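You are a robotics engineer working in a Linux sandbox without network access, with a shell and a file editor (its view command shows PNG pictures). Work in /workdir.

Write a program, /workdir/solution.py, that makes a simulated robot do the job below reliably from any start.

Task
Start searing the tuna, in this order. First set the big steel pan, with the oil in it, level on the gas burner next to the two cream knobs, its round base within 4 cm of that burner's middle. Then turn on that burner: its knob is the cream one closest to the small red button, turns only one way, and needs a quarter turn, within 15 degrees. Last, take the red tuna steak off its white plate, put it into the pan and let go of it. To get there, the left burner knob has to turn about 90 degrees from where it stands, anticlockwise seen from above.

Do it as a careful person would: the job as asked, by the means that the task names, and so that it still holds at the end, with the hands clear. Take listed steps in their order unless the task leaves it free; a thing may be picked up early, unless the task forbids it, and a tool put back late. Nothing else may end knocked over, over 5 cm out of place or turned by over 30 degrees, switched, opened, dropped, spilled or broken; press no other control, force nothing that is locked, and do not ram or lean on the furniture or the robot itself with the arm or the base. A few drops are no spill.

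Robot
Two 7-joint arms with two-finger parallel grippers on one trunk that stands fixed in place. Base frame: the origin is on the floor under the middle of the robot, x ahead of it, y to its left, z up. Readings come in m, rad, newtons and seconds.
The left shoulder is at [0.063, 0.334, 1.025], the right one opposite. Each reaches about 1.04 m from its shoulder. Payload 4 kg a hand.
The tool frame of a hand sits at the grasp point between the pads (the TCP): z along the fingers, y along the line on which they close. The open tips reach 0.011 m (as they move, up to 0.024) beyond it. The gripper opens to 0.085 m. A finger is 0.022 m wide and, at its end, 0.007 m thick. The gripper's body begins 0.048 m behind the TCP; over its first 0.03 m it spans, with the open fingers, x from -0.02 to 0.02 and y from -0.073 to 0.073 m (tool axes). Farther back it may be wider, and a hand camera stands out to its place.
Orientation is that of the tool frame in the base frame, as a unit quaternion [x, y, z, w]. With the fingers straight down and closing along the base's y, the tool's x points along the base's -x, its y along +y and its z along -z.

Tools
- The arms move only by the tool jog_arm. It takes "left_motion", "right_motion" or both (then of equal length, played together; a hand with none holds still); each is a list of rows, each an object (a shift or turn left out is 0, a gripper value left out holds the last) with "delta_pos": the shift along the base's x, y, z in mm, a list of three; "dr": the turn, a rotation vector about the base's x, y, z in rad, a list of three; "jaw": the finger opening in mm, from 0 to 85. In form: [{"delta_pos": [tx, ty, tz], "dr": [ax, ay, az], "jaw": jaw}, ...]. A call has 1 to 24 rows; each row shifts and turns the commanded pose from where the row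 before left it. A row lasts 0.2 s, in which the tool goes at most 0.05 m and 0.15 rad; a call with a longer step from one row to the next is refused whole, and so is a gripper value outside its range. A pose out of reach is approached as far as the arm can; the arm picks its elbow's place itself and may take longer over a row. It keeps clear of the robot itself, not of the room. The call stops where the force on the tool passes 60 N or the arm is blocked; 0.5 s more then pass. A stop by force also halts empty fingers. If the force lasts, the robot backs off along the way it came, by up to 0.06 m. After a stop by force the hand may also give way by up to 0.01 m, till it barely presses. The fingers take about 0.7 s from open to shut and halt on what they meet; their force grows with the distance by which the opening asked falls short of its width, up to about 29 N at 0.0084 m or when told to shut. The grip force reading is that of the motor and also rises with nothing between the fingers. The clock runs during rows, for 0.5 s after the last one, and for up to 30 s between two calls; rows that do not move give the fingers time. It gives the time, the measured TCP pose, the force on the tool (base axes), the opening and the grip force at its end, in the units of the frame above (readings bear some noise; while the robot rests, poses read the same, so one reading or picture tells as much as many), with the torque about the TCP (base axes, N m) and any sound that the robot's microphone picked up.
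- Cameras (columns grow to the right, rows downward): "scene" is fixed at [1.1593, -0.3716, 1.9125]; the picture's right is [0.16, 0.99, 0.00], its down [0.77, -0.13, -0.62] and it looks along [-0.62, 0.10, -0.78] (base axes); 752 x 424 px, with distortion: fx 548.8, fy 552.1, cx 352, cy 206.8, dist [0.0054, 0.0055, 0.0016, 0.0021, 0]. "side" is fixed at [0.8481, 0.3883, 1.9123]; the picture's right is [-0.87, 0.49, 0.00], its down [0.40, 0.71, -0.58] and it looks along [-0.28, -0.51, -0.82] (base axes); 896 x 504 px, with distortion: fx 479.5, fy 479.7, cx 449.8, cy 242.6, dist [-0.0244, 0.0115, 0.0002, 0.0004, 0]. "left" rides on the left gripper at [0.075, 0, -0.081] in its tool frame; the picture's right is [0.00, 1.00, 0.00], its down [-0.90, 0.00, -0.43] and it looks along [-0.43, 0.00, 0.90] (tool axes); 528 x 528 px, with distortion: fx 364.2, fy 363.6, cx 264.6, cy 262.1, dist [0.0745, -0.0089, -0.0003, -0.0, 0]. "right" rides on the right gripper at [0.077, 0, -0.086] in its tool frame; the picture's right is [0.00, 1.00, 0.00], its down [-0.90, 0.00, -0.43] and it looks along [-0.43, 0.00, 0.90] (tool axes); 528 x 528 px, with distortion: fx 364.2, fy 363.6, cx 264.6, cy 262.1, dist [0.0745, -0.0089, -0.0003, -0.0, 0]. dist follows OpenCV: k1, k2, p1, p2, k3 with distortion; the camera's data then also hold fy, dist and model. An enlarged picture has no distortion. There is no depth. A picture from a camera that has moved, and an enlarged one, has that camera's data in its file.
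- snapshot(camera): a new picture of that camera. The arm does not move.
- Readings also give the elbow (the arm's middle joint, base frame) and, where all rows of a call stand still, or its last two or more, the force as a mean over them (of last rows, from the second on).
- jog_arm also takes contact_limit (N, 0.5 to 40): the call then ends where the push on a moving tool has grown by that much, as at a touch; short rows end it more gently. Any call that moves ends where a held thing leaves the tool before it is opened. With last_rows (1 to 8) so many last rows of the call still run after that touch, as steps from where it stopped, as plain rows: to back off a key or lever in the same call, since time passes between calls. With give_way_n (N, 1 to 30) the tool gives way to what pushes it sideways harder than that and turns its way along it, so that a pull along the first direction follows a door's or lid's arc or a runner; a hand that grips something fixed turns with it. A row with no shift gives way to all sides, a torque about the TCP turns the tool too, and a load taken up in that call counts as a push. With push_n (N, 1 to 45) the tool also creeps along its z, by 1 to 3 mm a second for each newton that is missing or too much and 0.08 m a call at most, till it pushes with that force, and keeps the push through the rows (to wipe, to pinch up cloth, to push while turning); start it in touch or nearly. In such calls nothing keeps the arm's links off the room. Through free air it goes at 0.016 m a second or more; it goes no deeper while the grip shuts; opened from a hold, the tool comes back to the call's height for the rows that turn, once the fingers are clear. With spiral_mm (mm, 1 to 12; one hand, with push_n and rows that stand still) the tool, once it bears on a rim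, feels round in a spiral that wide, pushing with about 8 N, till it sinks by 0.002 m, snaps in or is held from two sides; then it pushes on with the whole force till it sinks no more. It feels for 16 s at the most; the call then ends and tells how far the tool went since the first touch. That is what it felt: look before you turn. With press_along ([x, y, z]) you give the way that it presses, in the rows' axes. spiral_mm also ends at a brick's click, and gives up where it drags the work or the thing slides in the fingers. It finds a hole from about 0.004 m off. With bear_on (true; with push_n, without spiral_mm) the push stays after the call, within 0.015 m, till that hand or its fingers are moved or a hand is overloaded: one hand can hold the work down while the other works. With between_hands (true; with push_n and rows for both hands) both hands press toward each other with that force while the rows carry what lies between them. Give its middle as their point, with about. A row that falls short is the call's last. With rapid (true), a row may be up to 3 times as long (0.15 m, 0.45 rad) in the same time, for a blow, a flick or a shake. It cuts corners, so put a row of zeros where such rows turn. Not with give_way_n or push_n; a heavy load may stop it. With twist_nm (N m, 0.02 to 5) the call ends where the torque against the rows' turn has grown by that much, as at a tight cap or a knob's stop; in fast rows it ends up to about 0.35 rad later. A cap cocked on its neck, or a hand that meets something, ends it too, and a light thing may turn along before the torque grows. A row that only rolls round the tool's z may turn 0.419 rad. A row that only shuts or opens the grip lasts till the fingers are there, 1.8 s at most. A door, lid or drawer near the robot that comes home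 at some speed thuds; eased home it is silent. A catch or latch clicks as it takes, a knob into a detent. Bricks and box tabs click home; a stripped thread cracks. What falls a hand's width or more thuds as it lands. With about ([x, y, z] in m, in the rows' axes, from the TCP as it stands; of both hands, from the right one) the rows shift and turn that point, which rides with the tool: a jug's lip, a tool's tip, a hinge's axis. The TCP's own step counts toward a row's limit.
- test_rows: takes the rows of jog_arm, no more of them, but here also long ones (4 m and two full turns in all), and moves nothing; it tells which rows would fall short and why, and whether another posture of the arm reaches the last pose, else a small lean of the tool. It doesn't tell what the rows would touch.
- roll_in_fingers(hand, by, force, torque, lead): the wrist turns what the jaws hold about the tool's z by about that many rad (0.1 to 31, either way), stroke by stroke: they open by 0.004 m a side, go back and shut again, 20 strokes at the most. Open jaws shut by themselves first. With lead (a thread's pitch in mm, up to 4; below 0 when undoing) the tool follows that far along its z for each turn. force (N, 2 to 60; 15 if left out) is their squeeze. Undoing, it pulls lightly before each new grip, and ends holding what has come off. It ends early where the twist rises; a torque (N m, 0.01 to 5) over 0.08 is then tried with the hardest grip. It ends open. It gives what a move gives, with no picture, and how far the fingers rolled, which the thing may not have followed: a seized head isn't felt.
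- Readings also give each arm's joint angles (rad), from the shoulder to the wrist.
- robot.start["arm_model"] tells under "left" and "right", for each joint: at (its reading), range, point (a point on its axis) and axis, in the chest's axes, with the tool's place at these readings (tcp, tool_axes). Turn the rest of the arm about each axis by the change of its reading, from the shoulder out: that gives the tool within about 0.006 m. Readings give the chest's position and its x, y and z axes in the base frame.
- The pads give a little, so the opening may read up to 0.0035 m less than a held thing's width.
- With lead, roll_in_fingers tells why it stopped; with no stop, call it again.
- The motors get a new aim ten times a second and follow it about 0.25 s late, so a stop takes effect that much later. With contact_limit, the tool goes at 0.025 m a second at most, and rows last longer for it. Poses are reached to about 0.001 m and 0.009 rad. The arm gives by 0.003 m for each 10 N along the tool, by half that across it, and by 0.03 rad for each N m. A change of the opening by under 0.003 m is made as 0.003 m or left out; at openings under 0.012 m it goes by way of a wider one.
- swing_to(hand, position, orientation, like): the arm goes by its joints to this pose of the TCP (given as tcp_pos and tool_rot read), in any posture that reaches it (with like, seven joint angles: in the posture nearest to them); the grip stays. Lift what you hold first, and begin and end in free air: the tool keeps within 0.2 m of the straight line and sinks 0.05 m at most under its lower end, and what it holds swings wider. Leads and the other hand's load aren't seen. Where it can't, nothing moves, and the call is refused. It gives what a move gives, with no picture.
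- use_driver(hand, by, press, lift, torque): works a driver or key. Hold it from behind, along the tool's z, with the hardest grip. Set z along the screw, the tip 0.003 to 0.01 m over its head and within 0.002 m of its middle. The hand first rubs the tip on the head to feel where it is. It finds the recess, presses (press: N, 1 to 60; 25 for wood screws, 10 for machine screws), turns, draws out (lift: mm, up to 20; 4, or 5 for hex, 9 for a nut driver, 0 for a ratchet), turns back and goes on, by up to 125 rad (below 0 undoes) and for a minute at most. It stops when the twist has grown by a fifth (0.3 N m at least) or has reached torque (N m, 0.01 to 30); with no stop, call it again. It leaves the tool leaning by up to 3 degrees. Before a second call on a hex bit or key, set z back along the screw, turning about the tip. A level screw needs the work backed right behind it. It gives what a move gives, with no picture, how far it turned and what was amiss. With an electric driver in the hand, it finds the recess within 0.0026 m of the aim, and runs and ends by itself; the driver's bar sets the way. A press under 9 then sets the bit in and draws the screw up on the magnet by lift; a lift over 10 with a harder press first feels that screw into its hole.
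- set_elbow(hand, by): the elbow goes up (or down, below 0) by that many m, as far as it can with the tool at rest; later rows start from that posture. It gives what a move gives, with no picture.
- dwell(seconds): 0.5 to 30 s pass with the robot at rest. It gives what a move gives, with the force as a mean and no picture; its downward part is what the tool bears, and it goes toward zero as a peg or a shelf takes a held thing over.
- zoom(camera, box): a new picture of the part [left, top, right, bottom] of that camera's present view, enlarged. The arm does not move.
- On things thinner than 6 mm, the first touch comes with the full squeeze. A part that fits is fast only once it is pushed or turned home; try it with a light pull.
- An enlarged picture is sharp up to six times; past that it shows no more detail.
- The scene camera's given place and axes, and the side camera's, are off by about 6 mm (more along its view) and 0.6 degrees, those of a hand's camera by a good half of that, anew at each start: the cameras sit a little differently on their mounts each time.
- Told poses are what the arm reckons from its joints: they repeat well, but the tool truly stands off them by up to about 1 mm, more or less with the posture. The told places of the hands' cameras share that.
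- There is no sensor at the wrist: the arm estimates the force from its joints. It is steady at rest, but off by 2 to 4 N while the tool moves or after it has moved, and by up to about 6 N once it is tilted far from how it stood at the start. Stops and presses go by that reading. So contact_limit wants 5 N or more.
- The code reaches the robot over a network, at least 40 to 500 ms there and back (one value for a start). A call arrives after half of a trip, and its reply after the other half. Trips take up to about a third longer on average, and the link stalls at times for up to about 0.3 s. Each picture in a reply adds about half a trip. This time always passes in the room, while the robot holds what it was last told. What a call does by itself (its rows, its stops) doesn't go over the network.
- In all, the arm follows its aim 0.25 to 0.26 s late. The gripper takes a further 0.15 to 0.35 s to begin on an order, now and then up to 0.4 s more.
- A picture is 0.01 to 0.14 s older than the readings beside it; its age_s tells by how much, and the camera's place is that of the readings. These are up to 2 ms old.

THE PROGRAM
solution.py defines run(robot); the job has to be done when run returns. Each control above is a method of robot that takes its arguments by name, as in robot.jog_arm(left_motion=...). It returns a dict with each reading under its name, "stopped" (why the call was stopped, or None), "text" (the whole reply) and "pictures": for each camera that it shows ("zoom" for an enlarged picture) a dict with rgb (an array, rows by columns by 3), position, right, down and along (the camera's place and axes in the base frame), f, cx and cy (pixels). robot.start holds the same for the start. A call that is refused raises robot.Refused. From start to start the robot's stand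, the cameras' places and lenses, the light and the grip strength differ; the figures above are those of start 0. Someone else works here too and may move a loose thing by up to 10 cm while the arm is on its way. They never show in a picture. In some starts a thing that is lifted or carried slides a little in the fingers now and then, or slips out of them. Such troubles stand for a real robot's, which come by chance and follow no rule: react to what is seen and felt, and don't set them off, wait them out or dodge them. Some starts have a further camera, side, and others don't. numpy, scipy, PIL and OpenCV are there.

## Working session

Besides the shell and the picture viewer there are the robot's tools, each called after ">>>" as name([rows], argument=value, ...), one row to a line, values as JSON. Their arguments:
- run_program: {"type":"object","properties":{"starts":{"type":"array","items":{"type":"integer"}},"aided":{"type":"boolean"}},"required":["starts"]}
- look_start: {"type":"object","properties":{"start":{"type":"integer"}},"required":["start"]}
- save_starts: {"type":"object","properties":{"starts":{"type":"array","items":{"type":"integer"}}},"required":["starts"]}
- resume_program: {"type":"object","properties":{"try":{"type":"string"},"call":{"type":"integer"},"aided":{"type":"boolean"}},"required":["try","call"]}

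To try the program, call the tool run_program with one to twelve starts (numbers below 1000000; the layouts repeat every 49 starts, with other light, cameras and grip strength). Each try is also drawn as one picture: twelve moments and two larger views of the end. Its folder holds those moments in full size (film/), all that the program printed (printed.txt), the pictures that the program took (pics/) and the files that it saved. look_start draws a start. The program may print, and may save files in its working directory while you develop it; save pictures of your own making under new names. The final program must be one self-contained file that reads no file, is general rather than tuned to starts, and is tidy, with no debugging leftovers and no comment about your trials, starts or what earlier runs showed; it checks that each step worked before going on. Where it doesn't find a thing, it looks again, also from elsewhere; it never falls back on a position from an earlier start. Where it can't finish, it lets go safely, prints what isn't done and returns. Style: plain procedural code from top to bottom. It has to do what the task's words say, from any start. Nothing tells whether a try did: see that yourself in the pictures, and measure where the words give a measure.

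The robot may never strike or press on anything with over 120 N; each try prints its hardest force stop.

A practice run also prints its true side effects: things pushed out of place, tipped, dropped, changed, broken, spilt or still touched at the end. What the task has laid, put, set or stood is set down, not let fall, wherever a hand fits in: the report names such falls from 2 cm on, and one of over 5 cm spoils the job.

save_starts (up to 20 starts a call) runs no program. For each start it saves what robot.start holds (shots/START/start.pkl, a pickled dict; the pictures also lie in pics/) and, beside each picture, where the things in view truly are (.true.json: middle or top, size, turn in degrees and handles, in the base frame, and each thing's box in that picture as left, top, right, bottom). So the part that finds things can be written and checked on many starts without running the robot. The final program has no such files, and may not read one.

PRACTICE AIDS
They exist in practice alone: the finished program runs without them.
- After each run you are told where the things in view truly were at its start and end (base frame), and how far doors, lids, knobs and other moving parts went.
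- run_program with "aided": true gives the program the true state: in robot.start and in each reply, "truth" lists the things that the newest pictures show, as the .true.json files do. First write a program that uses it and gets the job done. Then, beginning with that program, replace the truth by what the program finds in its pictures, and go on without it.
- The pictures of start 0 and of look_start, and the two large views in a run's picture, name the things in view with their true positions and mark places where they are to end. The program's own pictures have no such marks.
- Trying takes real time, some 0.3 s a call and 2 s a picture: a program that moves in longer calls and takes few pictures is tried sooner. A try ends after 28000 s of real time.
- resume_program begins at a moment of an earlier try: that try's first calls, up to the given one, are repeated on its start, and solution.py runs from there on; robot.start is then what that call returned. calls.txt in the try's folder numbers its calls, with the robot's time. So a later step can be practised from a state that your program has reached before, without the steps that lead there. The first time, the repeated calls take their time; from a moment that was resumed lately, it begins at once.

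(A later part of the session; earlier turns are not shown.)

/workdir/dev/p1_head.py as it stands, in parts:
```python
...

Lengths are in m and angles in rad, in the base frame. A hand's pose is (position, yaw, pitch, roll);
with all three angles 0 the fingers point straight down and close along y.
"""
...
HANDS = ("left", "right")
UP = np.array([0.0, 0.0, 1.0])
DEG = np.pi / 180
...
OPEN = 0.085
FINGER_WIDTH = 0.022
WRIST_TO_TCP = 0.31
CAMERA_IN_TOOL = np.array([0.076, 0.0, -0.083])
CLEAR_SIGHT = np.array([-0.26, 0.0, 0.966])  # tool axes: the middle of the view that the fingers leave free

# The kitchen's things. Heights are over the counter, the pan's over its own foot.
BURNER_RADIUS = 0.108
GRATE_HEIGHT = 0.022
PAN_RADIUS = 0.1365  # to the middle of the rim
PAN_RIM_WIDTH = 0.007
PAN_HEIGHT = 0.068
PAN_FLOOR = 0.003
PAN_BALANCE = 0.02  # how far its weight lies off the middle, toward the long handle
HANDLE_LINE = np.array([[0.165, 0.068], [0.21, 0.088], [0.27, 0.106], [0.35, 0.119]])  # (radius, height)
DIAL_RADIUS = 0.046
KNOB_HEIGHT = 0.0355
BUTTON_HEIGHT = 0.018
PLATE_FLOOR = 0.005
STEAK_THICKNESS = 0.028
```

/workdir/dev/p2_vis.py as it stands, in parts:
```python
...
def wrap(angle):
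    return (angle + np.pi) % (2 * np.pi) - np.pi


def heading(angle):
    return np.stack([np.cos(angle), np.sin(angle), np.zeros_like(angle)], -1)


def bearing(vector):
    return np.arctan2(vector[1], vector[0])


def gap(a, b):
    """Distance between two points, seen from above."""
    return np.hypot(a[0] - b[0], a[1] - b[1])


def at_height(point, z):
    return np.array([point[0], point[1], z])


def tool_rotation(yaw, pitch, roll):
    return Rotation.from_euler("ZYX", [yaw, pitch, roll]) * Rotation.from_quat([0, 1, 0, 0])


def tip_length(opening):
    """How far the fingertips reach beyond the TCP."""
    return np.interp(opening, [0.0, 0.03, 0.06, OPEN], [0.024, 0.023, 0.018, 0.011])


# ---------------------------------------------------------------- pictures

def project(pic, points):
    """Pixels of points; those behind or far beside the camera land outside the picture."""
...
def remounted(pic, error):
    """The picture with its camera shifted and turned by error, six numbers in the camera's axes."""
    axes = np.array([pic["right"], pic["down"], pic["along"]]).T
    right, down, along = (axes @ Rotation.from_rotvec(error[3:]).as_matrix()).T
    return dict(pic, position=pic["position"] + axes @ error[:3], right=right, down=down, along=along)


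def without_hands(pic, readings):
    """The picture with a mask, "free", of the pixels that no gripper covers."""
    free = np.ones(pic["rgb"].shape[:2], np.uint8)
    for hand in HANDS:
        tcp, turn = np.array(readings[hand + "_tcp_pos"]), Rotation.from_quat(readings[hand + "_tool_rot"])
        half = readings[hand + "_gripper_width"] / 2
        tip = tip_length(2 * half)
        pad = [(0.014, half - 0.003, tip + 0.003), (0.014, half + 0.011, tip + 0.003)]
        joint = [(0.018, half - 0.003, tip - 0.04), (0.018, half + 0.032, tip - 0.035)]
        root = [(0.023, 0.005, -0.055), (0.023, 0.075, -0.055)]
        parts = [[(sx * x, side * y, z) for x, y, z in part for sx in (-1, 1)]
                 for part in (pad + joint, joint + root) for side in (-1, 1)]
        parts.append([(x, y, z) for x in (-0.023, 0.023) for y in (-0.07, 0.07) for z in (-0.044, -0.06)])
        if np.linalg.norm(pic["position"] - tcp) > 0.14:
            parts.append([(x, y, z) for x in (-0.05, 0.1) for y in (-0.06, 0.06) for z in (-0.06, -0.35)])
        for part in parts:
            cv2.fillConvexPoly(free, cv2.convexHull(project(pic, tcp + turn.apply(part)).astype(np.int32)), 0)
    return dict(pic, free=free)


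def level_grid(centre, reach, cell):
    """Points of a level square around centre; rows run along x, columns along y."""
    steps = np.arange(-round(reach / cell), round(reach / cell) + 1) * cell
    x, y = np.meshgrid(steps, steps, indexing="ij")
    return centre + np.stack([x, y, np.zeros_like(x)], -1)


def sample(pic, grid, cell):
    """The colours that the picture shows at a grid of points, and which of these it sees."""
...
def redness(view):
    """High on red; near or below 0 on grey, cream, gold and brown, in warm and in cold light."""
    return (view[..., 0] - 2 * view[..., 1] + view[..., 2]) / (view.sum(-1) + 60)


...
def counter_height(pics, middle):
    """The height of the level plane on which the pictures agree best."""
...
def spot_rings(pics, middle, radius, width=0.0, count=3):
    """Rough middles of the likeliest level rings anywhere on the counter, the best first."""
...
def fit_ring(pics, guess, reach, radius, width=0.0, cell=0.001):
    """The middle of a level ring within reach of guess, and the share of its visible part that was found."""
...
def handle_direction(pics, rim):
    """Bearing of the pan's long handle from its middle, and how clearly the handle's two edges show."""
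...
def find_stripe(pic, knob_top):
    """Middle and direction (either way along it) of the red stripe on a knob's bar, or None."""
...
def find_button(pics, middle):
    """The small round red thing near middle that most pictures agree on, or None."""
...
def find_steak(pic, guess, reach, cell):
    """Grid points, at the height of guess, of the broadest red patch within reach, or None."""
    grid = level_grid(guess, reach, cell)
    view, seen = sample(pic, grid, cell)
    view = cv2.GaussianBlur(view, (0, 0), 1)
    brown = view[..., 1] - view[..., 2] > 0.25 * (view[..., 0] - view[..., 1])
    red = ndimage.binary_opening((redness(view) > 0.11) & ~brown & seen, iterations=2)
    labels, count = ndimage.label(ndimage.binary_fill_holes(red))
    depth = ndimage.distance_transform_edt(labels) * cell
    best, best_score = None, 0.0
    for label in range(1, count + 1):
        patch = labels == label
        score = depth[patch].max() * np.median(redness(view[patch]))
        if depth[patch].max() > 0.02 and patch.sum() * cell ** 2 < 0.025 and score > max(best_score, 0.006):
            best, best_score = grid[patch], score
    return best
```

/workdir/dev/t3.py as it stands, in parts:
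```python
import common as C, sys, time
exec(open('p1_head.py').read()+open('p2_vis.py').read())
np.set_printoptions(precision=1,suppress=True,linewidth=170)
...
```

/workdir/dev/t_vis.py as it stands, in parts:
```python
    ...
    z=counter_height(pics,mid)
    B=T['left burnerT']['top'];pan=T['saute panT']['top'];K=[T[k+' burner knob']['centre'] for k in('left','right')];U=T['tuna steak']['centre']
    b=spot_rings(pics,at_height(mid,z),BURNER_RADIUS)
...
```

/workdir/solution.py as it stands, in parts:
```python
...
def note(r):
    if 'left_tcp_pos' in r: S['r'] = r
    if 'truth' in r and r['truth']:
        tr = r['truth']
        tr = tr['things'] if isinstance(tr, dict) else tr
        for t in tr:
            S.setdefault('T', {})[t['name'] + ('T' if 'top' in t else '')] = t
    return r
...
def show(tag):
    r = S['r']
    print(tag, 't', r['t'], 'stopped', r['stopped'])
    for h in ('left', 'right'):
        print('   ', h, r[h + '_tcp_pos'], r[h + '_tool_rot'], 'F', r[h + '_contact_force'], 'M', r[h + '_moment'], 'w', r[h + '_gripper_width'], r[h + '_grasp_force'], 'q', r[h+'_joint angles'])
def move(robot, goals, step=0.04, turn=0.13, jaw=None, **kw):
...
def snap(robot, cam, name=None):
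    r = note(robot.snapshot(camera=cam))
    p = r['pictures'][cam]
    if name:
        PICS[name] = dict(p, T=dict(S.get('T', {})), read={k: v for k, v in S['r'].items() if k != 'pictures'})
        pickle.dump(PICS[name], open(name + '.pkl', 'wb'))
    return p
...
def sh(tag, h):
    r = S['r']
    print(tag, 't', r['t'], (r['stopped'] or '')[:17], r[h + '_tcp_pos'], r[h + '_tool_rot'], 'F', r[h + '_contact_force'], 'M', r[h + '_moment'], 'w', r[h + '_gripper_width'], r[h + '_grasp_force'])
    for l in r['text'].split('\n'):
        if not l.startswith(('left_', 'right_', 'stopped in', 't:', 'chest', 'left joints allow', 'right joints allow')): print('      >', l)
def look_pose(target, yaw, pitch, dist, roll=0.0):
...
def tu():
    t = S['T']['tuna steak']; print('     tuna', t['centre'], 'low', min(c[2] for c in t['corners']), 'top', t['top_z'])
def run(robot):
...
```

```bash
cd /workdir/dev; python3 - <<'E'
s=open('p1_head.py').read()
s=s.replace("""A hand's pose is (position, yaw, pitch, roll);
with all three angles 0 the fingers point straight down and close along y.""","""A pose is (TCP position, tool rotation).
"rig" holds the robot and its latest readings, "stove" the measured places of the fixed things.""")
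s=s.replace("BURNER_RADIUS = 0.108","BURNER_RADIUS = 0.115").replace("PAN_RADIUS = 0.1365","PAN_RADIUS = 0.136").replace("PAN_HEIGHT = 0.068","PAN_HEIGHT = 0.067").replace("DIAL_RADIUS = 0.046","DIAL_RADIUS = 0.047")
s=s.replace("WRIST_TO_TCP = 0.31\n","WRIST_TO_TCP = 0.31\nEASY_REACH = 0.68  # from the shoulder to the wrist\nSHOULDER = {\"left\": np.array([0.063, 0.334, 1.025]), \"right\": np.array([0.063, -0.334, 1.025])}\nFINGERS_DOWN = Rotation.from_quat([0, 1, 0, 0])\n").replace("[0.076, 0.0, -0.083]","[0.077, 0.0, -0.086]")
s=s.replace("STEAK_THICKNESS = 0.028\n","""STEAK_THICKNESS = 0.028

# The way of working.
TRAVEL_HEIGHT = 0.15  # of the TCP over the counter: clear of the pan's rim
PAN_LIFT = 0.025
RIM_GRIP_DEPTH = 0.017
STEAK_SPAN = 0.081  # the most that the open fingers are to straddle
STEAK_SQUEEZE = 7.0  # N
TRIES = 5
""").replace("PAN_FLOOR = 0.003\n","PAN_FLOOR = 0.003\nPAN_FLARE = 6 * DEG\n")
open('p1_head.py','w').write(s)
s=open('p2_vis.py').read()
s=s.replace('''def tool_rotation(yaw, pitch, roll):
    return Rotation.from_euler("ZYX", [yaw, pitch, roll]) * Rotation.from_quat([0, 1, 0, 0])''','''def tool_rotation(yaw, pitch=0.0, roll=0.0):
    """Fingers down, the camera looking toward the bearing yaw; pitch leans the wrist that way."""
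    return Rotation.from_euler("ZXY", [yaw, roll, pitch]) * FINGERS_DOWN''')
s=s.replace('''        joint = [(0.018, half - 0.003, tip - 0.04), (0.018, half + 0.032, tip - 0.035)]
        root = [(0.023, 0.005, -0.055), (0.023, 0.075, -0.055)]''','''        joint = [(0.017, half - 0.004, tip - 0.042), (0.017, half + 0.022, tip - 0.038)]
        root = [(0.021, 0.002, -0.07), (0.021, 0.075, -0.06)]''').replace("for x in (-0.023, 0.023) for y in (-0.07, 0.07) for z in (-0.044, -0.06)","for x in (-0.02, 0.02) for y in (-0.07, 0.07) for z in (-0.052, -0.07)")
s=s.replace('''    labels, count = ndimage.label(ndimage.binary_fill_holes(red))
    depth = ndimage.distance_transform_edt(labels) * cell
''','''    labels, count = ndimage.label(ndimage.binary_fill_holes(red))
    depth = ndimage.distance_transform_edt(labels) * cell
''').replace('''        score = depth[patch].max() * np.median(redness(view[patch]))
        if depth[patch].max() > 0.02 and patch.sum() * cell ** 2 < 0.025 and score > max(best_score, 0.006):
            best, best_score = grid[patch], score''','''        points, inner_radius = grid[patch], depth[patch].max()
        outer_radius = np.linalg.norm(points - points.mean(0), axis=1).max()
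        score = inner_radius * np.median(redness(view[patch]))
        if inner_radius > 0.02 and outer_radius < 0.1 and score > best_score:
            best, best_score = points, score''').replace("best, best_score = None, 0.0","best, best_score = None, 0.005")
open('p2_vis.py','w').write(s)
E
cat > p3_move.py <<'E'


# ---------------------------------------------------------------- moving and looking

def tcp(rig, hand):
    return np.array(rig["now"][hand + "_tcp_pos"])


def rotation_of(rig, hand):
    return Rotation.from_quat(rig["now"][hand + "_tool_rot"])


def easy_yaw(hand, position):
    """The yaw at which the last wrist joint stands in the middle of its range."""
    return bearing(position - SHOULDER[hand]) + np.pi


def lean_and_yaw(rotation, near_yaw):
    """A tool rotation as [lean about x, lean about y, yaw], with the yaw within half a turn of near_yaw."""
    lean = Rotation.align_vectors([rotation.apply(UP)], [-UP])[0]
    yaw = (lean.inv() * rotation * FINGERS_DOWN.inv()).as_rotvec()[2]
    return np.append(lean.as_rotvec()[:2], near_yaw + wrap(yaw - near_yaw))


def jog(rig, rows, **stops):
    """Plays any number of rows for each hand in rows. False if the robot stopped on the way."""
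    for first in range(0, len(next(iter(rows.values()))), 24):
        motions = {hand + "_motion": rows[hand][first:first + 24] for hand in rows}
        rig["now"] = rig["robot"].jog_arm(**motions, **stops)
        if rig["now"]["stopped"]:
            return False
    return True


def move(rig, goals, step=0.04, opening=None, eased=False, **stops):
    """Takes hands straight to their poses, turning them the way that their wrists allow. True if they arrived."""
    spans, count = {}, 1
    for hand, (position, rotation) in goals.items():
        wrist = rig["now"][hand + "_joint angles"][6] * (-1 if hand == "left" else 1)
        start = np.append(tcp(rig, hand), lean_and_yaw(rotation_of(rig, hand), easy_yaw(hand, tcp(rig, hand)) + wrist))
        change = np.append(position, lean_and_yaw(rotation, easy_yaw(hand, position))) - start
        spans[hand] = start, change
        count = max(count, int(np.linalg.norm(change[:3]) / step) + 1, int(np.linalg.norm(change[3:]) / 0.125) + 1)
    shares = np.linspace(0, 1, count + 1)
    if eased:
        shares = (1 - np.cos(np.linspace(0, np.pi, int(count * np.pi / 2) + 2))) / 2
    jaw, rows = {} if opening is None else {"jaw": 1000 * opening}, {}
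    for hand, (start, change) in spans.items():
        way = start + shares[:, None] * change
        turns = Rotation.from_rotvec(way[:, 3:] * [1, 1, 0]) * Rotation.from_rotvec(way[:, 3:] * UP)
        rows[hand] = [{"delta_pos": (1000 * shift).tolist(), "dr": turn.tolist(), **jaw}
                      for shift, turn in zip(np.diff(way[:, :3], axis=0), (turns[1:] * turns[:-1].inv()).as_rotvec())]
    return jog(rig, rows, **stops) and all(np.linalg.norm(tcp(rig, hand) - goals[hand][0]) < 0.008 for hand in goals)


def shift(rig, hands, by, step=0.02, eased=False, **stops):
    """Shifts hands alike and without turning them, so that what they hold is not strained. True if they arrived."""
    count = int(np.linalg.norm(by) / step) + 1
    shares = np.sin(np.linspace(0, np.pi, int(count * np.pi / 2) + 3)[1:-1]) if eased else np.ones(count)
    rows = [{"delta_pos": (1000 * by * share).tolist()} for share in shares / shares.sum()]
    goals = {hand: tcp(rig, hand) + by for hand in hands}
    return (jog(rig, {hand: rows for hand in hands}, **stops)
            and all(np.linalg.norm(tcp(rig, hand) - goals[hand]) < 0.008 for hand in hands))


def set_jaws(rig, hands, opening):
    jog(rig, {hand: [{"jaw": 1000 * opening}, {}] for hand in hands})


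def rise(rig, hands, z):
    """Takes hands straight up until none is below z."""
    lowest = min(tcp(rig, hand)[2] for hand in hands)
    if lowest < z - 0.005:
        shift(rig, hands, (z - lowest) * UP)


def stand_by(rig, hands):
    """Takes hands up in front of their own shoulders, out of the way."""
    goals = {hand: (SHOULDER[hand] + [0.3, 0.0, 0.19], tool_rotation(np.pi, 0.25)) for hand in hands}
    for hand, goal in goals.items():
        if np.linalg.norm(tcp(rig, hand) - goal[0]) > 0.02:
            rise(rig, [hand], goal[0][2] - 0.11)
            move(rig, {hand: goal}, opening=OPEN)


def photo(rig, camera):
    pic = rig["robot"].snapshot(camera=camera)["pictures"][camera]
    return without_hands(remounted(pic, rig["mount_error"]) if camera == "left" else pic, rig["now"])


def overview(rig):
    """New pictures from the room's fixed cameras."""
    return [photo(rig, camera) for camera in rig["robot"].start["pictures"] if camera not in HANDS]


def look(rig, hand, target, distance, turn=0.0, pitch=0.3):
    """A hand's picture of target from that distance, with the hand turned so far from its easy yaw."""
    rotation = tool_rotation(easy_yaw(hand, target) + turn, pitch)
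    move(rig, {hand: (target - rotation.apply(CAMERA_IN_TOOL + distance * CLEAR_SIGHT), rotation)}, opening=OPEN)
    return photo(rig, hand)
E
cat > p4_stove.py <<'E'


# ---------------------------------------------------------------- the stove

def calibrate(pics, knob_tops):
    """The left camera's mounting error and the places of both knobs' stripes, from several views; or None."""
    sightings = []
    for pic in pics:
        for knob, top in enumerate(knob_tops):
            stripe = find_stripe(pic, top)
            if stripe:
                sightings.append((pic, knob, project(pic, stripe[0])))

    def misfit(unknowns):
        error, stripes = unknowns[:6], unknowns[6:].reshape(2, 3)
        pixels = [project(remounted(pic, error), stripes[knob]) - pixel for pic, knob, pixel in sightings]
        return np.append(pixels, error / [0.006, 0.006, 0.015, 0.01, 0.01, 0.01])

    while all(sum(knob == which for _, knob, _ in sightings) >= 4 for which in (0, 1)):
        fit = least_squares(misfit, np.append(np.zeros(6), knob_tops), x_scale=0.001)
        misses = np.linalg.norm(fit.fun[:-6].reshape(-1, 2), axis=1)
        if misses.max() < 3:
            return fit.x[:6], fit.x[6:].reshape(2, 3)
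        del sightings[np.argmax(misses)]
    return None


def survey_knobs(rig, dials):
    """Looks at two supposed knobs from all round and calibrates the left camera on them. The stove, or None."""
    tops = [dial + KNOB_HEIGHT * UP for dial in dials]
    middle = np.mean(tops, 0)
    along = heading(bearing(tops[1] - tops[0]))
    across = np.cross(UP, along)
    rig["mount_error"] = np.zeros(6)
    views = [(0.06 * across, 0.32, -125, -0.1), (0.02 * along, 0.23, -95, -0.25), (-0.05 * along, 0.3, -60, 0.3),
             (0.05 * across, 0.36, -10, 0.4), (-0.05 * across, 0.22, 25, 0.05), (0.05 * along, 0.31, 65, 0.3),
             (0 * along, 0.22, 105, 0.1)]
    pics = [look(rig, "left", middle + aside, distance, turn * DEG, pitch) for aside, distance, turn, pitch in views]
    calibration = calibrate(pics, tops)
    if calibration is None:
        return None
    rig["mount_error"], stripes = calibration
    pics = [remounted(pic, rig["mount_error"]) for pic in pics]
    counter = stripes[:, 2].mean() - KNOB_HEIGHT
    button = find_button(pics, at_height(middle, counter + BUTTON_HEIGHT))
    rings = [fit_ring(pics, at_height(stripe, counter + 0.001), 0.02, DIAL_RADIUS, cell=0.0005) for stripe in stripes]
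    if button is None or min(share for _, share in rings) < 0.4:
        return None
    knob, other = sorted((at_height(dial, counter + KNOB_HEIGHT) for dial, _ in rings), key=lambda top: gap(top, button))
    pointers = [pointer for pointer in (knob_pointer(pic, knob) for pic in pics) if pointer is not None]
    if not pointers:
        return None
    off = pointers[0] + np.median(wrap(np.array(pointers) - pointers[0]))
    return {"counter": counter, "knob": knob, "other_knob": other, "button": button, "off": off}


def knob_pointer(pic, knob):
    """The bearing toward which a knob's stripe points, or None."""
    stripe = find_stripe(pic, knob)
    if stripe is None or not 0.005 < gap(stripe[0], knob) < 0.018:
        return None
    middle, angle = stripe
    return angle if heading(angle) @ (middle - knob) > 0 else angle + np.pi


def survey_burner(rig, stove, pics):
    """The middle of the grate's top on the burner next to the knobs, or None."""
    knobs = at_height((stove["knob"] + stove["other_knob"]) / 2, stove["counter"])

    def darkness(pic, middle):
        grid = level_grid(middle, 1.3 * BURNER_RADIUS, 0.004)
        view, seen = sample(pic, grid, 0.004)
        radius = np.linalg.norm(grid - middle, axis=-1) / BURNER_RADIUS
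        inside, around = seen & (radius < 0.9), seen & (radius > 1.1)
        return 1 - np.median(view[inside]) / (np.median(view[around]) + 1) if inside.any() and around.any() else 0.0

    guesses = [guess for guess in spot_rings(pics, knobs, BURNER_RADIUS, count=8) if 0.14 < gap(guess, knobs) < 0.33]
    for guess in guesses:
        if max(darkness(pic, guess) for pic in pics) < 0.4:
            continue
        close = [look(rig, "left", guess, 0.33, turn * DEG, 0.35) for turn in (50, 0)]
        middle, share = fit_ring(close, guess, 0.06, BURNER_RADIUS)
        if share > 0.4 and darkness(close[-1], middle) > 0.4:
            return middle + GRATE_HEIGHT * UP
    return None


def survey_stove(rig):
    """Measures the counter's height, the knobs, the button and the burner. None if they can't be found."""
    ahead = np.array([0.6, 0.0, 0.0])
    pics = [without_hands(pic, rig["now"]) for pic in rig["robot"].start["pictures"].values()]
    for _ in range(2):
        ahead = at_height(ahead, counter_height(pics, ahead))
        dials = spot_rings(pics, ahead, DIAL_RADIUS, count=5)
        pairs = [(a, b) for i, a in enumerate(dials) for b in dials[:i] if 2 * DIAL_RADIUS < gap(a, b) < 0.16]
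        stand_by(rig, ["right"])
        for pair in pairs[:2]:
            stove = survey_knobs(rig, sorted(pair, key=lambda dial: dial[0]))
            burner = stove and survey_burner(rig, stove, pics)
            if burner is not None:
                return dict(stove, burner=burner, travel=stove["counter"] + TRAVEL_HEIGHT)
        pics = [look(rig, "left", ahead + [-0.1, y, 0.0], 0.42) for y in (-0.1, 0.1, 0.3)]
        stand_by(rig, ["left"])
        pics += overview(rig)
    return None
E
cat > p5_pan.py <<'E'


# ---------------------------------------------------------------- step 1: the pan

def fit_rim(pics, guess, reach):
    """The middle of the pan's rim within reach of guess, or None."""
    rim, share = fit_ring(pics, guess, reach, PAN_RADIUS, PAN_RIM_WIDTH)
    return rim if share > 0.36 else None


def locate_pan(rig, stove):
    """The middle of the pan's rim and the bearing of its long handle, or None."""
    level = stove["burner"] + PAN_HEIGHT * UP
    stand_by(rig, HANDS)
    for _ in range(2):
        pics = overview(rig) + [photo(rig, hand) for hand in HANDS]
        for guess in spot_rings(pics, level, PAN_RADIUS, PAN_RIM_WIDTH):
            if gap(guess, level) > 0.45:
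                continue
            close = look(rig, "right", guess, 0.32, pitch=0.35)
            rim = fit_rim([close], guess, 0.13)
            if rim is not None and gap(rim, guess) < 0.035:
                return rim, handle_direction(pics + [close], rim)[0]
            if rim is not None:
                break
        stand_by(rig, HANDS)
    return None


def rim_pose(rim, angle, side, pitch):
    """The pose that pinches the pan's wall at that bearing from its middle."""
    position = rim + (PAN_RADIUS - 0.002) * heading(angle) - RIM_GRIP_DEPTH * UP
    return position, tool_rotation(angle + side * np.pi / 2, pitch, side * PAN_FLARE)


def choose_rim_grips(rim, handle, goal):
    """(angle, side, pitch) for each hand: the pan balances between them, and both reach it here and at goal."""
    def strain(hand, grip):
        position, rotation = rim_pose(rim, *grip)
        total = 0.3 * grip[2]
        for place in (position, position + goal - rim):
            reach = np.linalg.norm(place - WRIST_TO_TCP * rotation.apply(UP) - SHOULDER[hand])
            twist = abs(wrap(grip[0] + grip[1] * np.pi / 2 - easy_yaw(hand, place)))
            total += 30 * max(reach - EASY_REACH, 0.0, 0.36 - reach) + 0.2 * twist ** 2
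        return total

    best, least = None, np.inf
    for left in np.arange(30, 170, 4) * DEG:
        chord = bearing(PAN_BALANCE * heading(handle) - PAN_RADIUS * heading(left))
        angles = {"left": left, "right": 2 * chord - left + np.pi}
        if not all(28 * DEG < abs(wrap(angle - handle)) < 146 * DEG for angle in angles.values()):
            continue
        grips = {hand: min(((angles[hand], side, pitch * DEG) for side in (-1, 1) for pitch in range(10, 46, 5)),
                           key=lambda grip: strain(hand, grip)) for hand in HANDS}
        total = sum(strain(hand, grips[hand]) for hand in HANDS)
        if total < least:
            best, least = grips, total
    return best


def grip_pan(rig, stove, rim, handle):
    """Pinches the pan's wall with both hands. The middle of the rim as it is held, or None."""
    grips = choose_rim_grips(rim, handle, at_height(stove["burner"], rim[2]))
    poses = {hand: rim_pose(rim, *grips[hand]) for hand in HANDS}
    for hand in reversed(HANDS):
        position, rotation = poses[hand]
        if not move(rig, {hand: (at_height(position, stove["travel"] + 0.01), rotation)}, opening=0.055):
            return None
    for tolerance in (0.025, 0.015):
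        seen = fit_rim([photo(rig, hand) for hand in HANDS], rim, 0.13)
        if seen is None or gap(seen, rim) > tolerance:
            return None
        if tcp(rig, "left")[2] > rim[2]:
            rim = (rim + seen) / 2
            if not move(rig, {hand: rim_pose(rim, *grips[hand]) for hand in HANDS}, step=0.005, contact_limit=9):
                return None
    set_jaws(rig, HANDS, 0.0)
    return rim if holds_pan(rig) else None


def holds_pan(rig):
    return all(0.002 < rig["now"][hand + "_gripper_width"] < 0.02 for hand in HANDS)


def borne_weight(rig):
    return -sum(rig["now"][hand + "_contact_force"][2] for hand in HANDS)


def carry_pan(rig, stove, rim):
    """Lifts the gripped pan, takes it as far toward the burner as the grip holds, and sets it down there."""
    heights, unloaded = {hand: tcp(rig, hand)[2] for hand in HANDS}, borne_weight(rig)
    lifted = shift(rig, HANDS, PAN_LIFT * UP, step=0.006, eased=True)
    if lifted and holds_pan(rig) and borne_weight(rig) > unloaded + 5:
        # A little away from the knob, which leaves the gripper room to turn it.
        goal = stove["burner"] + 0.005 * heading(bearing(stove["burner"] - stove["knob"]))
        shift(rig, HANDS, at_height(goal - rim, 0.0), step=0.022, eased=True)
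    drop = min(tcp(rig, hand)[2] - heights[hand] for hand in HANDS) + 0.002
    if not shift(rig, HANDS, -drop * UP, step=0.002, contact_limit=9):
        for hand in HANDS:
            drop = tcp(rig, hand)[2] - heights[hand]
            if drop > 0.003:
                shift(rig, [hand], -drop * UP, step=0.0015, contact_limit=7)


def pan_on_burner(rig, stove):
    """The middle of the pan's rim if the pan stands flat and well centred on the burner, else None."""
    level = stove["burner"] + PAN_HEIGHT * UP
    rims = [fit_rim([look(rig, "left", level, 0.31, turn * DEG, 0.5)], level, 0.13) for turn in (-40, 60)]
    if any(rim is None for rim in rims):
        return None
    # A pan that leans on something has its rim too high, and the two views then disagree.
    rim = np.mean(rims, 0)
    return rim if gap(*rims) < 0.006 and gap(rim, level) < 0.025 else None


def set_pan_on_burner(rig, stove):
    """The middle of the pan's rim once it stands on the burner, or None."""
    for _ in range(TRIES):
        pan = locate_pan(rig, stove)
        if pan is None:
            continue
        rim = grip_pan(rig, stove, *pan)
        if rim is not None:
            carry_pan(rig, stove, rim)
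        set_jaws(rig, HANDS, 0.055)
        rise(rig, HANDS, stove["travel"] + 0.04)
        if rim is not None:
            stand_by(rig, ["right"])
            rim = pan_on_burner(rig, stove)
            if rim is not None and gap(rim, stove["knob"]) > PAN_RADIUS + 0.077:
                return rim
    return None


# ---------------------------------------------------------------- step 2: the knob

def knob_setting(rig, stove):
    """How far the knob is turned anticlockwise from where it stood, or None if its stripe isn't seen."""
    for distance, turn, pitch in ((0.22, 60, 0.2), (0.26, 10, 0.05), (0.26, 100, 0.4)):
        pointer = knob_pointer(look(rig, "left", stove["knob"], distance, turn * DEG, pitch), stove["knob"])
        if pointer is not None:
            return wrap(pointer - stove["off"] - np.pi / 2) + np.pi / 2
    return None


def turn_burner_on(rig, stove):
    """Gives the knob a quarter turn. True once it is seen to stand there."""
    knob = stove["knob"]
    for attempt in range(TRIES + 1):
        setting = knob_setting(rig, stove)
        if setting is None:
            return False
        missing = np.pi / 2 - setting
        if abs(missing) < 8 * DEG or attempt == TRIES:
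            return abs(missing) < 12 * DEG
        # Of the two ways to take the bar, use the one that keeps the wrist in the middle of its range.
        yaw = min((stove["off"] + setting + half for half in (0, np.pi)),
                  key=lambda angle: abs(wrap(angle + missing / 4 - easy_yaw("left", knob))))
        rotation = tool_rotation(yaw)
        move(rig, {"left": (at_height(knob, stove["travel"]), rotation)}, opening=0.032)
        move(rig, {"left": (knob + 0.06 * UP, rotation)})
        move(rig, {"left": (knob + 0.01 * UP, rotation)}, step=0.003, contact_limit=7)
        if tcp(rig, "left")[2] < knob[2] + 0.016 and gap(tcp(rig, "left"), knob) < 0.004:
            set_jaws(rig, ["left"], 0.0)
            if 0.006 < rig["now"]["left_gripper_width"] < 0.02:
                count = int(abs(missing) / 0.1) + 1
                jog(rig, {"left": [{"dr": [0.0, 0.0, missing / count]}] * count}, twist_nm=1.2)
            set_jaws(rig, ["left"], 0.032)
        rise(rig, ["left"], stove["travel"])
E
cat > p6_steak.py <<'E'


# ---------------------------------------------------------------- step 3: the steak

def measure_steak(rig, stove, guess):
    """The steak's outline, as points at half its thickness, from two views of the left hand; or None."""
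    for _ in range(3):
        slanted = look(rig, "left", guess, 0.28, pitch=0.55)
        rough = find_steak(slanted, guess, 0.22, 0.001)
        if rough is None:
            return None
        guess = rough.mean(0)
        upright = look(rig, "left", guess, 0.25, pitch=0.27)
        outline = find_steak(upright, guess, 0.2, 0.001)
        if outline is None:
            return None
        # The steak's middle lies where the two lines of sight cross.
        rays = np.array([outline.mean(0) - upright["position"], slanted["position"] - rough.mean(0)]).T
        baseline = slanted["position"] - upright["position"]
        lengths = np.linalg.lstsq(rays, baseline, rcond=None)[0]
        outline = upright["position"] + lengths[0] * (outline - upright["position"])
        height = outline[0, 2] - stove["counter"]
        if np.linalg.norm(rays @ lengths - baseline) < 0.006 and 0.0 < height < 0.11:
            return outline
        guess = upright["position"] + rays[:, 0]
    return None


def locate_steak(rig, stove, last_held):
    """The steak's outline, or None. It looks first where the hand last had it, if it has."""
    level = at_height(stove["knob"], stove["counter"] + PLATE_FLOOR + STEAK_THICKNESS / 2)
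    if last_held is not None:
        outline = measure_steak(rig, stove, at_height(last_held, level[2]))
        if outline is not None:
            return outline
    stand_by(rig, ["left"])
    patches = [find_steak(pic, level, 0.7, 0.003) for pic in overview(rig)]
    guesses = [patch.mean(0) for patch in patches if patch is not None]
    guesses += [level + [-0.05, y, 0.0] for y in (0.2, 0.4, 0.0, -0.2)]
    for guess in guesses:
        outline = measure_steak(rig, stove, guess)
        if outline is not None:
            return outline
    return None


def choose_steak_grip(stove, rim, outline, failed):
    """The grip nearest the steak's middle that the open fingers can straddle, as (point, bearing); or None.

    The steak is wider than the gripper, so this is across a lobe, which lies toward the bearing.
    """
    middle, best, least = outline.mean(0), None, np.inf
    fixtures = [(stove["knob"], 0.025), (stove["other_knob"], 0.025), (stove["button"], 0.016)]
    for angle in np.arange(0, 360, 3) * DEG:
        outward, across = heading(angle), heading(angle + np.pi / 2)
        out, side = (outline - middle) @ outward, (outline - middle) @ across
        for offset in np.arange(0.0, out.max() - 0.015, 0.001):
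            between = side[np.abs(out - offset) < FINGER_WIDTH / 2]
            if np.ptp(between) <= STEAK_SPAN:
                break
        else:
            continue
        point = middle + offset * outward + (between.min() + between.max()) / 2 * across
        outer = side[out > offset + FINGER_WIDTH / 2]
        taper = max(between.max() - outer.max(), outer.min() - between.min())
        cost = offset + 0.5 * taper + 0.02 * sum(abs(wrap(angle - other)) < 25 * DEG for other in failed)
        for sign in (-1, 1):
            finger, knuckle = point + sign * (OPEN / 2 + 0.005) * across, point + sign * 0.065 * across
            if any(gap(finger, place) < radius + 0.012 for place, radius in fixtures):
                cost = np.inf
            if min(abs(gap(part, rim) - PAN_RADIUS) for part in (finger, knuckle)) < 0.022:
                cost = np.inf
        if cost < least:
            best, least = (point, angle), cost
    return best


def steak_still_there(rig, outline):
    """Whether what the left hand now sees of the steak fits the outline."""
    pic, middle = photo(rig, "left"), outline.mean(0)
    view, seen = sample(pic, (middle + 0.93 * (outline - middle))[::5, None], 0.002)
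    return seen.any() and np.mean(redness(view[seen]) > 0.06) > 0.9


def squeeze_steak(rig, opening):
    """Closes on from that opening in small steps till the soft steak is held just firmly. The new opening."""
    while rig["now"]["left_grasp_force"] < STEAK_SQUEEZE and opening > 0.03:
        closer = opening - 0.004
        give = tip_length(closer) - tip_length(opening)
        jog(rig, {"left": [{"jaw": 1000 * closer, "delta_pos": [0.0, 0.0, 1000 * give]}, {}]})
        opening = closer
    return opening


def holds_steak(rig):
    """Whether the fingers feel something and the hand's camera sees red between them."""
    between = tcp(rig, "left") + rotation_of(rig, "left").apply(level_grid(np.zeros(3), 0.012, 0.002).reshape(-1, 3))
    view, _ = sample(photo(rig, "left"), between[:, None], 0.002)
    return rig["now"]["left_grasp_force"] > 1.5 and np.mean(redness(view) > 0.06) > 0.15


def pick_steak(rig, stove, outline, point, angle):
    """Grips the steak where it lies. The opening that holds it, or None."""
    yaw = min((angle, angle + np.pi), key=lambda yaw: abs(wrap(yaw - easy_yaw("left", point))))
    rotation = tool_rotation(yaw)
    underside = max(point[2] - STEAK_THICKNESS / 2, stove["counter"])
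    low = at_height(point, underside + tip_length(OPEN) + 0.001)
    over = low + (STEAK_THICKNESS + 0.012) * UP
    move(rig, {"left": (at_height(point, max(stove["travel"], over[2])), rotation)}, opening=OPEN)
    if not move(rig, {"left": (over, rotation)}, step=0.02) or not steak_still_there(rig, outline):
        return None
    if not move(rig, {"left": (low, rotation)}, step=0.002, contact_limit=7):
        shift(rig, ["left"], 0.002 * UP)
    if tcp(rig, "left")[2] > low[2] + 0.012:
        return None
    jog(rig, {"left": [{"jaw": 72.0, "delta_pos": [0.0, 0.0, 1000 * (tip_length(0.072) - tip_length(OPEN))]}, {}]})
    opening = squeeze_steak(rig, 0.072)
    return opening if holds_steak(rig) else None


def lay_steak(rig, place, outward):
    """Lowers the hanging steak, drawing it toward the held lobe so that it comes to lie flat, and lets go."""
    low = place + (tip_length(rig["now"]["left_gripper_width"]) + 0.003) * UP
    rotation = rotation_of(rig, "left")
    move(rig, {"left": (low - 0.04 * outward + 0.075 * UP, rotation)}, step=0.02, eased=True)
    move(rig, {"left": (low + 0.015 * UP, rotation)}, step=0.01)
    move(rig, {"left": (low, rotation)}, step=0.002, contact_limit=7)
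    set_jaws(rig, ["left"], OPEN)
    shift(rig, ["left"], 0.012 * outward + 0.004 * UP, step=0.005)


def carry_steak(rig, rim, outline, point, angle, opening):
    """Takes the gripped steak over the rim and lays it in the middle of the pan. False if it is lost on the way."""
    outward = heading(angle)
    hang = np.max((point - outline) @ outward) + 0.01
    place = at_height(rim + point - outline.mean(0), rim[2] - PAN_HEIGHT + PAN_FLOOR)
    clear = rim[2] + hang + 0.01
    for goal in (tcp(rig, "left") + 0.05 * UP, at_height(point, clear), at_height(place - 0.04 * outward, clear)):
        arrived = shift(rig, ["left"], goal - tcp(rig, "left"), step=0.03 if goal[2] == clear else 0.01, eased=True)
        if not holds_steak(rig):
            return False
        if rig["now"]["left_grasp_force"] < 0.8 * STEAK_SQUEEZE:
            opening = squeeze_steak(rig, opening)
        if not arrived:
            shift(rig, ["left"], goal - tcp(rig, "left"), eased=True)
    lay_steak(rig, place, outward)
    return True


def lies_in_pan(outline, rim):
    inside = np.linalg.norm((outline - rim)[:, :2], axis=1).max() < PAN_RADIUS
    return inside and outline[0, 2] < rim[2] - PAN_HEIGHT + PAN_FLOOR + STEAK_THICKNESS


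def put_steak_in_pan(rig, stove, rim):
    """True once the steak is seen to lie in the pan."""
    last_held, failed = None, []
    for attempt in range(2 * TRIES + 1):
        outline = locate_steak(rig, stove, last_held)
        if outline is None or lies_in_pan(outline, rim) or attempt == 2 * TRIES:
            return outline is not None and lies_in_pan(outline, rim)
        grip = choose_steak_grip(stove, rim, outline, failed)
        if grip is None:
            return False
        opening = pick_steak(rig, stove, outline, *grip)
        if opening is not None:
            carry_steak(rig, rim, outline, *grip, opening)
        elif tcp(rig, "left")[2] < grip[0][2] + STEAK_THICKNESS:
            failed.append(grip[1])
        last_held = tcp(rig, "left")
        set_jaws(rig, ["left"], OPEN)
        rise(rig, ["left"], stove["travel"])


# ---------------------------------------------------------------- the job

def sear(rig, steps):
    """Does the steps in their order and strikes each off the list once it is seen to be done."""
    stove = survey_stove(rig)
    if stove is None:
        return
    rim = set_pan_on_burner(rig, stove)
    if rim is None:
        return
    pan_step = steps.pop(0)
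    if not turn_burner_on(rig, stove):
        return
    steps.pop(0)
    if not put_steak_in_pan(rig, stove, rim):
        return
    steps.pop(0)
    if pan_on_burner(rig, stove) is None and set_pan_on_burner(rig, stove) is None:
        steps.append(pan_step)


def run(robot):
    rig = {"robot": robot, "now": robot.start, "mount_error": np.zeros(6)}
    steps = ["set the pan on the burner", "turn the burner on", "put the tuna into the pan"]
    try:
        sear(rig, steps)
        stand_by(rig, HANDS)
    except robot.Refused as refusal:
        print("The robot refused a call:", refusal)
    print("Not done: " + "; ".join(steps) if steps else "Done: the tuna lies in the pan on the lit burner.")
E
cat > wrap.py <<'E'


# ==== development wrapper
import pickle as _pk, types as _ty, time as _tm
_LOG = []; _OUT = open('log.txt', 'w'); _T = {}
def _fmt(v):
    if isinstance(v, np.ndarray):
        return str(np.round(v, 4).tolist()) if v.size <= 12 else 'pts%d@%s' % (len(v), np.round(v.reshape(-1, v.shape[-1]).mean(0), 4).tolist())
    if isinstance(v, dict): return '{' + ' '.join('%s:%s' % (k, _fmt(x)) for k, x in v.items()) + '}'
    if isinstance(v, (tuple, list)): return '(' + ', '.join(_fmt(x) for x in v) + ')'
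    if isinstance(v, (float, np.floating)): return '%.4f' % v
    return str(v)
def _say(*a): print(*a, file=_OUT, flush=True)
def _trace(name):
    f = globals()[name]
    def g(*a, **k):
        r = f(*a, **k); _say('  =', name, _fmt(r)); return r
    globals()[name] = g
for _n in 'counter_height calibrate survey_stove fit_ring handle_direction locate_pan choose_rim_grips grip_pan pan_on_burner knob_setting measure_steak choose_steak_grip steak_still_there holds_steak pick_steak carry_steak lies_in_pan'.split():
    if _n in globals(): _trace(_n)
_run = run
def run(robot):
    import sys
    def method(name):
        def m(**k):
            r = getattr(robot, name)(**k)
            f, who = sys._getframe(1), []
            while f and f.f_code.co_name not in ('sear', 'run'):
                if f.f_code.co_name not in ('g', 'jog', 'photo', '<listcomp>'): who.append(f.f_code.co_name)
                f = f.f_back
            s = '%d %s ' % (len(_LOG), '<'.join(who[:2]))
            _LOG.append((name, k, {a: (b if a != 'pictures' else {c: dict(p, rgb=cv2.imencode('.png', p['rgb'])[1]) for c, p in b.items()}) for a, b in r.items()}))
            if 'left_tcp_pos' in r:
                s += 't%.0f' % r['t']
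                for h in HANDS:
                    if h + '_motion' in k or k.get('hand') == h or name == 'dwell':
                        s += ' | %s %s F%s M%s w%s g%s' % (h[0], r[h + '_tcp_pos'], r[h + '_contact_force'], r[h + '_moment'], r[h + '_gripper_width'], r[h + '_grasp_force'])
                for l in r['text'].split('\n'):
                    if not l.startswith(('left_', 'right_', 't:', 'chest', 'left joints allow', 'right joints allow')): s += '\n  !! ' + l[:170]
            else: s += name + ' ' + k.get('camera', '')
            _say(s.replace(', ', ','))
            tr = r.get('truth') or []
            for t in (tr['things'] if isinstance(tr, dict) else tr):
                if t['name'] in ('saute pan', 'tuna steak', 'peppered tuna plate'):
                    key = t['name'] + str('top' in t); v = {a: b for a, b in t.items() if a in ('centre', 'top', 'tilt', 'yaw', 'top_z')}
                    if _T.get(key) != v: _T[key] = v; _say('  TRUE', t['name'], v)
            return r
        return m
    proxy = _ty.SimpleNamespace(start=robot.start, Refused=robot.Refused, **{n: method(n) for n in ('jog_arm', 'snapshot', 'dwell', 'zoom', 'test_rows', 'swing_to', 'set_elbow')})
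    if _NOSIDE: proxy.start = dict(robot.start, pictures={c: p for c, p in robot.start['pictures'].items() if c != 'side'})
    _LOG.append(('start', {}, proxy.start))
    try: _run(proxy)
    finally: _pk.dump(_LOG, open('log.pkl', 'wb'))
E
cat > build.sh <<'E'
#!/bin/bash
# build.sh final | dev [noside 0/1] [extra file]
cd /workdir/dev; cat p[1-6]_*.py > core.py
if [ "$1" = final ]; then cp core.py ../solution.py; else (cat core.py $3; echo "_NOSIDE = ${2:-1}"; cat wrap.py) > ../solution.py; fi
python3 -m py_compile ../solution.py && wc -l core.py
E
chmod +x build.sh; ./build.sh dev; df -h /workdir | tail -1
```

```text
863 core.py
/dev/vda        252G  1.9G   80G   3% /
```

>>> run_program(starts=[2], aided=true)

```text
start 2: the program ran to its end; ended at 464 s after 276 calls; force stops 0; side effects: spilled 4 ml or g; something was spilt; picture: runs/010_start2/film.png
truly, at the start (base frame, m): saute pan middle [0.357, -0.406, 0.993], turned -142.0 degrees; left burner top [0.443, -0.087, 0.932], turned -90.0 degrees; left burner knob middle [0.505, 0.125, 0.926], turned to 0.0 degrees (shut 0.0, open 180.0); tuna steak middle [0.471, 0.335, 0.928]; saute pan top [0.435, -0.345, 0.935], turned -90.0 degrees; right burner knob middle [0.385, 0.125, 0.926], turned to 0.0 degrees (shut 0.0, open 180.0); burner grate middle [0.443, -0.087, 0.92], turned -89.0 degrees; drip bowl middle [0.443, -0.087, 0.893], turned -90.0 degrees; peppered tuna plate middle [0.465, 0.335, 0.922], turned -70.0 degrees; burner grate middle [0.443, -0.371, 0.92], turned -90.0 degrees; pilot igniter button middle [0.592, 0.125, 0.923], slid to -0.0 (shut 0.0, open 0.005); drip bowl middle [0.443, -0.371, 0.893], turned -90.0 degrees
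truly, at the end (base frame, m): saute pan middle [0.365, -0.153, 0.993], turned -142.0 degrees; left burner top [0.443, -0.087, 0.932], turned -90.0 degrees; left burner knob middle [0.505, 0.125, 0.926], turned to 90.3 degrees (shut 0.0, open 180.0); tuna steak middle [0.468, -0.099, 0.95]; saute pan top [0.442, -0.093, 0.935], turned -90.0 degrees; burner grate middle [0.443, -0.371, 0.92], turned -90.0 degrees; peppered tuna plate middle [0.465, 0.335, 0.922], turned -70.0 degrees; drip bowl middle [0.443, -0.371, 0.893], turned -90.0 degrees; right burner knob middle [0.385, 0.125, 0.926], turned to 0.0 degrees (shut 0.0, open 180.0); burner grate middle [0.443, -0.087, 0.92], turned -89.0 degrees; drip bowl middle [0.443, -0.087, 0.893], turned -90.0 degrees; pilot igniter button middle [0.592, 0.125, 0.923], slid to -0.0 (shut 0.0, open 0.005); serving plate middle [0.46, 0.635, 0.922], turned -90.0 degrees; pepper mill middle [0.74, 0.39, 1.0], turned -90.0 degrees; timer start button middle [0.704, 0.279, 0.934], slid to -0.0 (shut 0.0, open 0.002); canola oil bottle middle [0.73, 0.51, 1.054], turned -80.0 degrees
truly, parts that move: left burner knob turns from 0 (shut) to 180 (open) degrees: 0 at the start, 0 to 90.3 on the way, 90.3 at the end; right burner knob turns from 0 (shut) to 180 (open) degrees: 0 at the start, 0 to 0 on the way, 0 at the end; pilot igniter button slides from 0 (shut) to 5 (open) mm: -0 at the start, -0 to -0 on the way, -0 at the end; timer dial turns from 0 (shut) to 240 (open) degrees: 0 at the start, 0 to 0 on the way, 0 at the end; timer start button slides from 0 (shut) to 2 (open) mm: -0 at the start, -0 to -0 on the way, -0 at the end; top island drawer slides from 0 (shut) to 475 (open) mm: 0 at the start, 0 to 0 on the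 way, 0 at the end
Done: the tuna lies in the pan on the lit burner.
```

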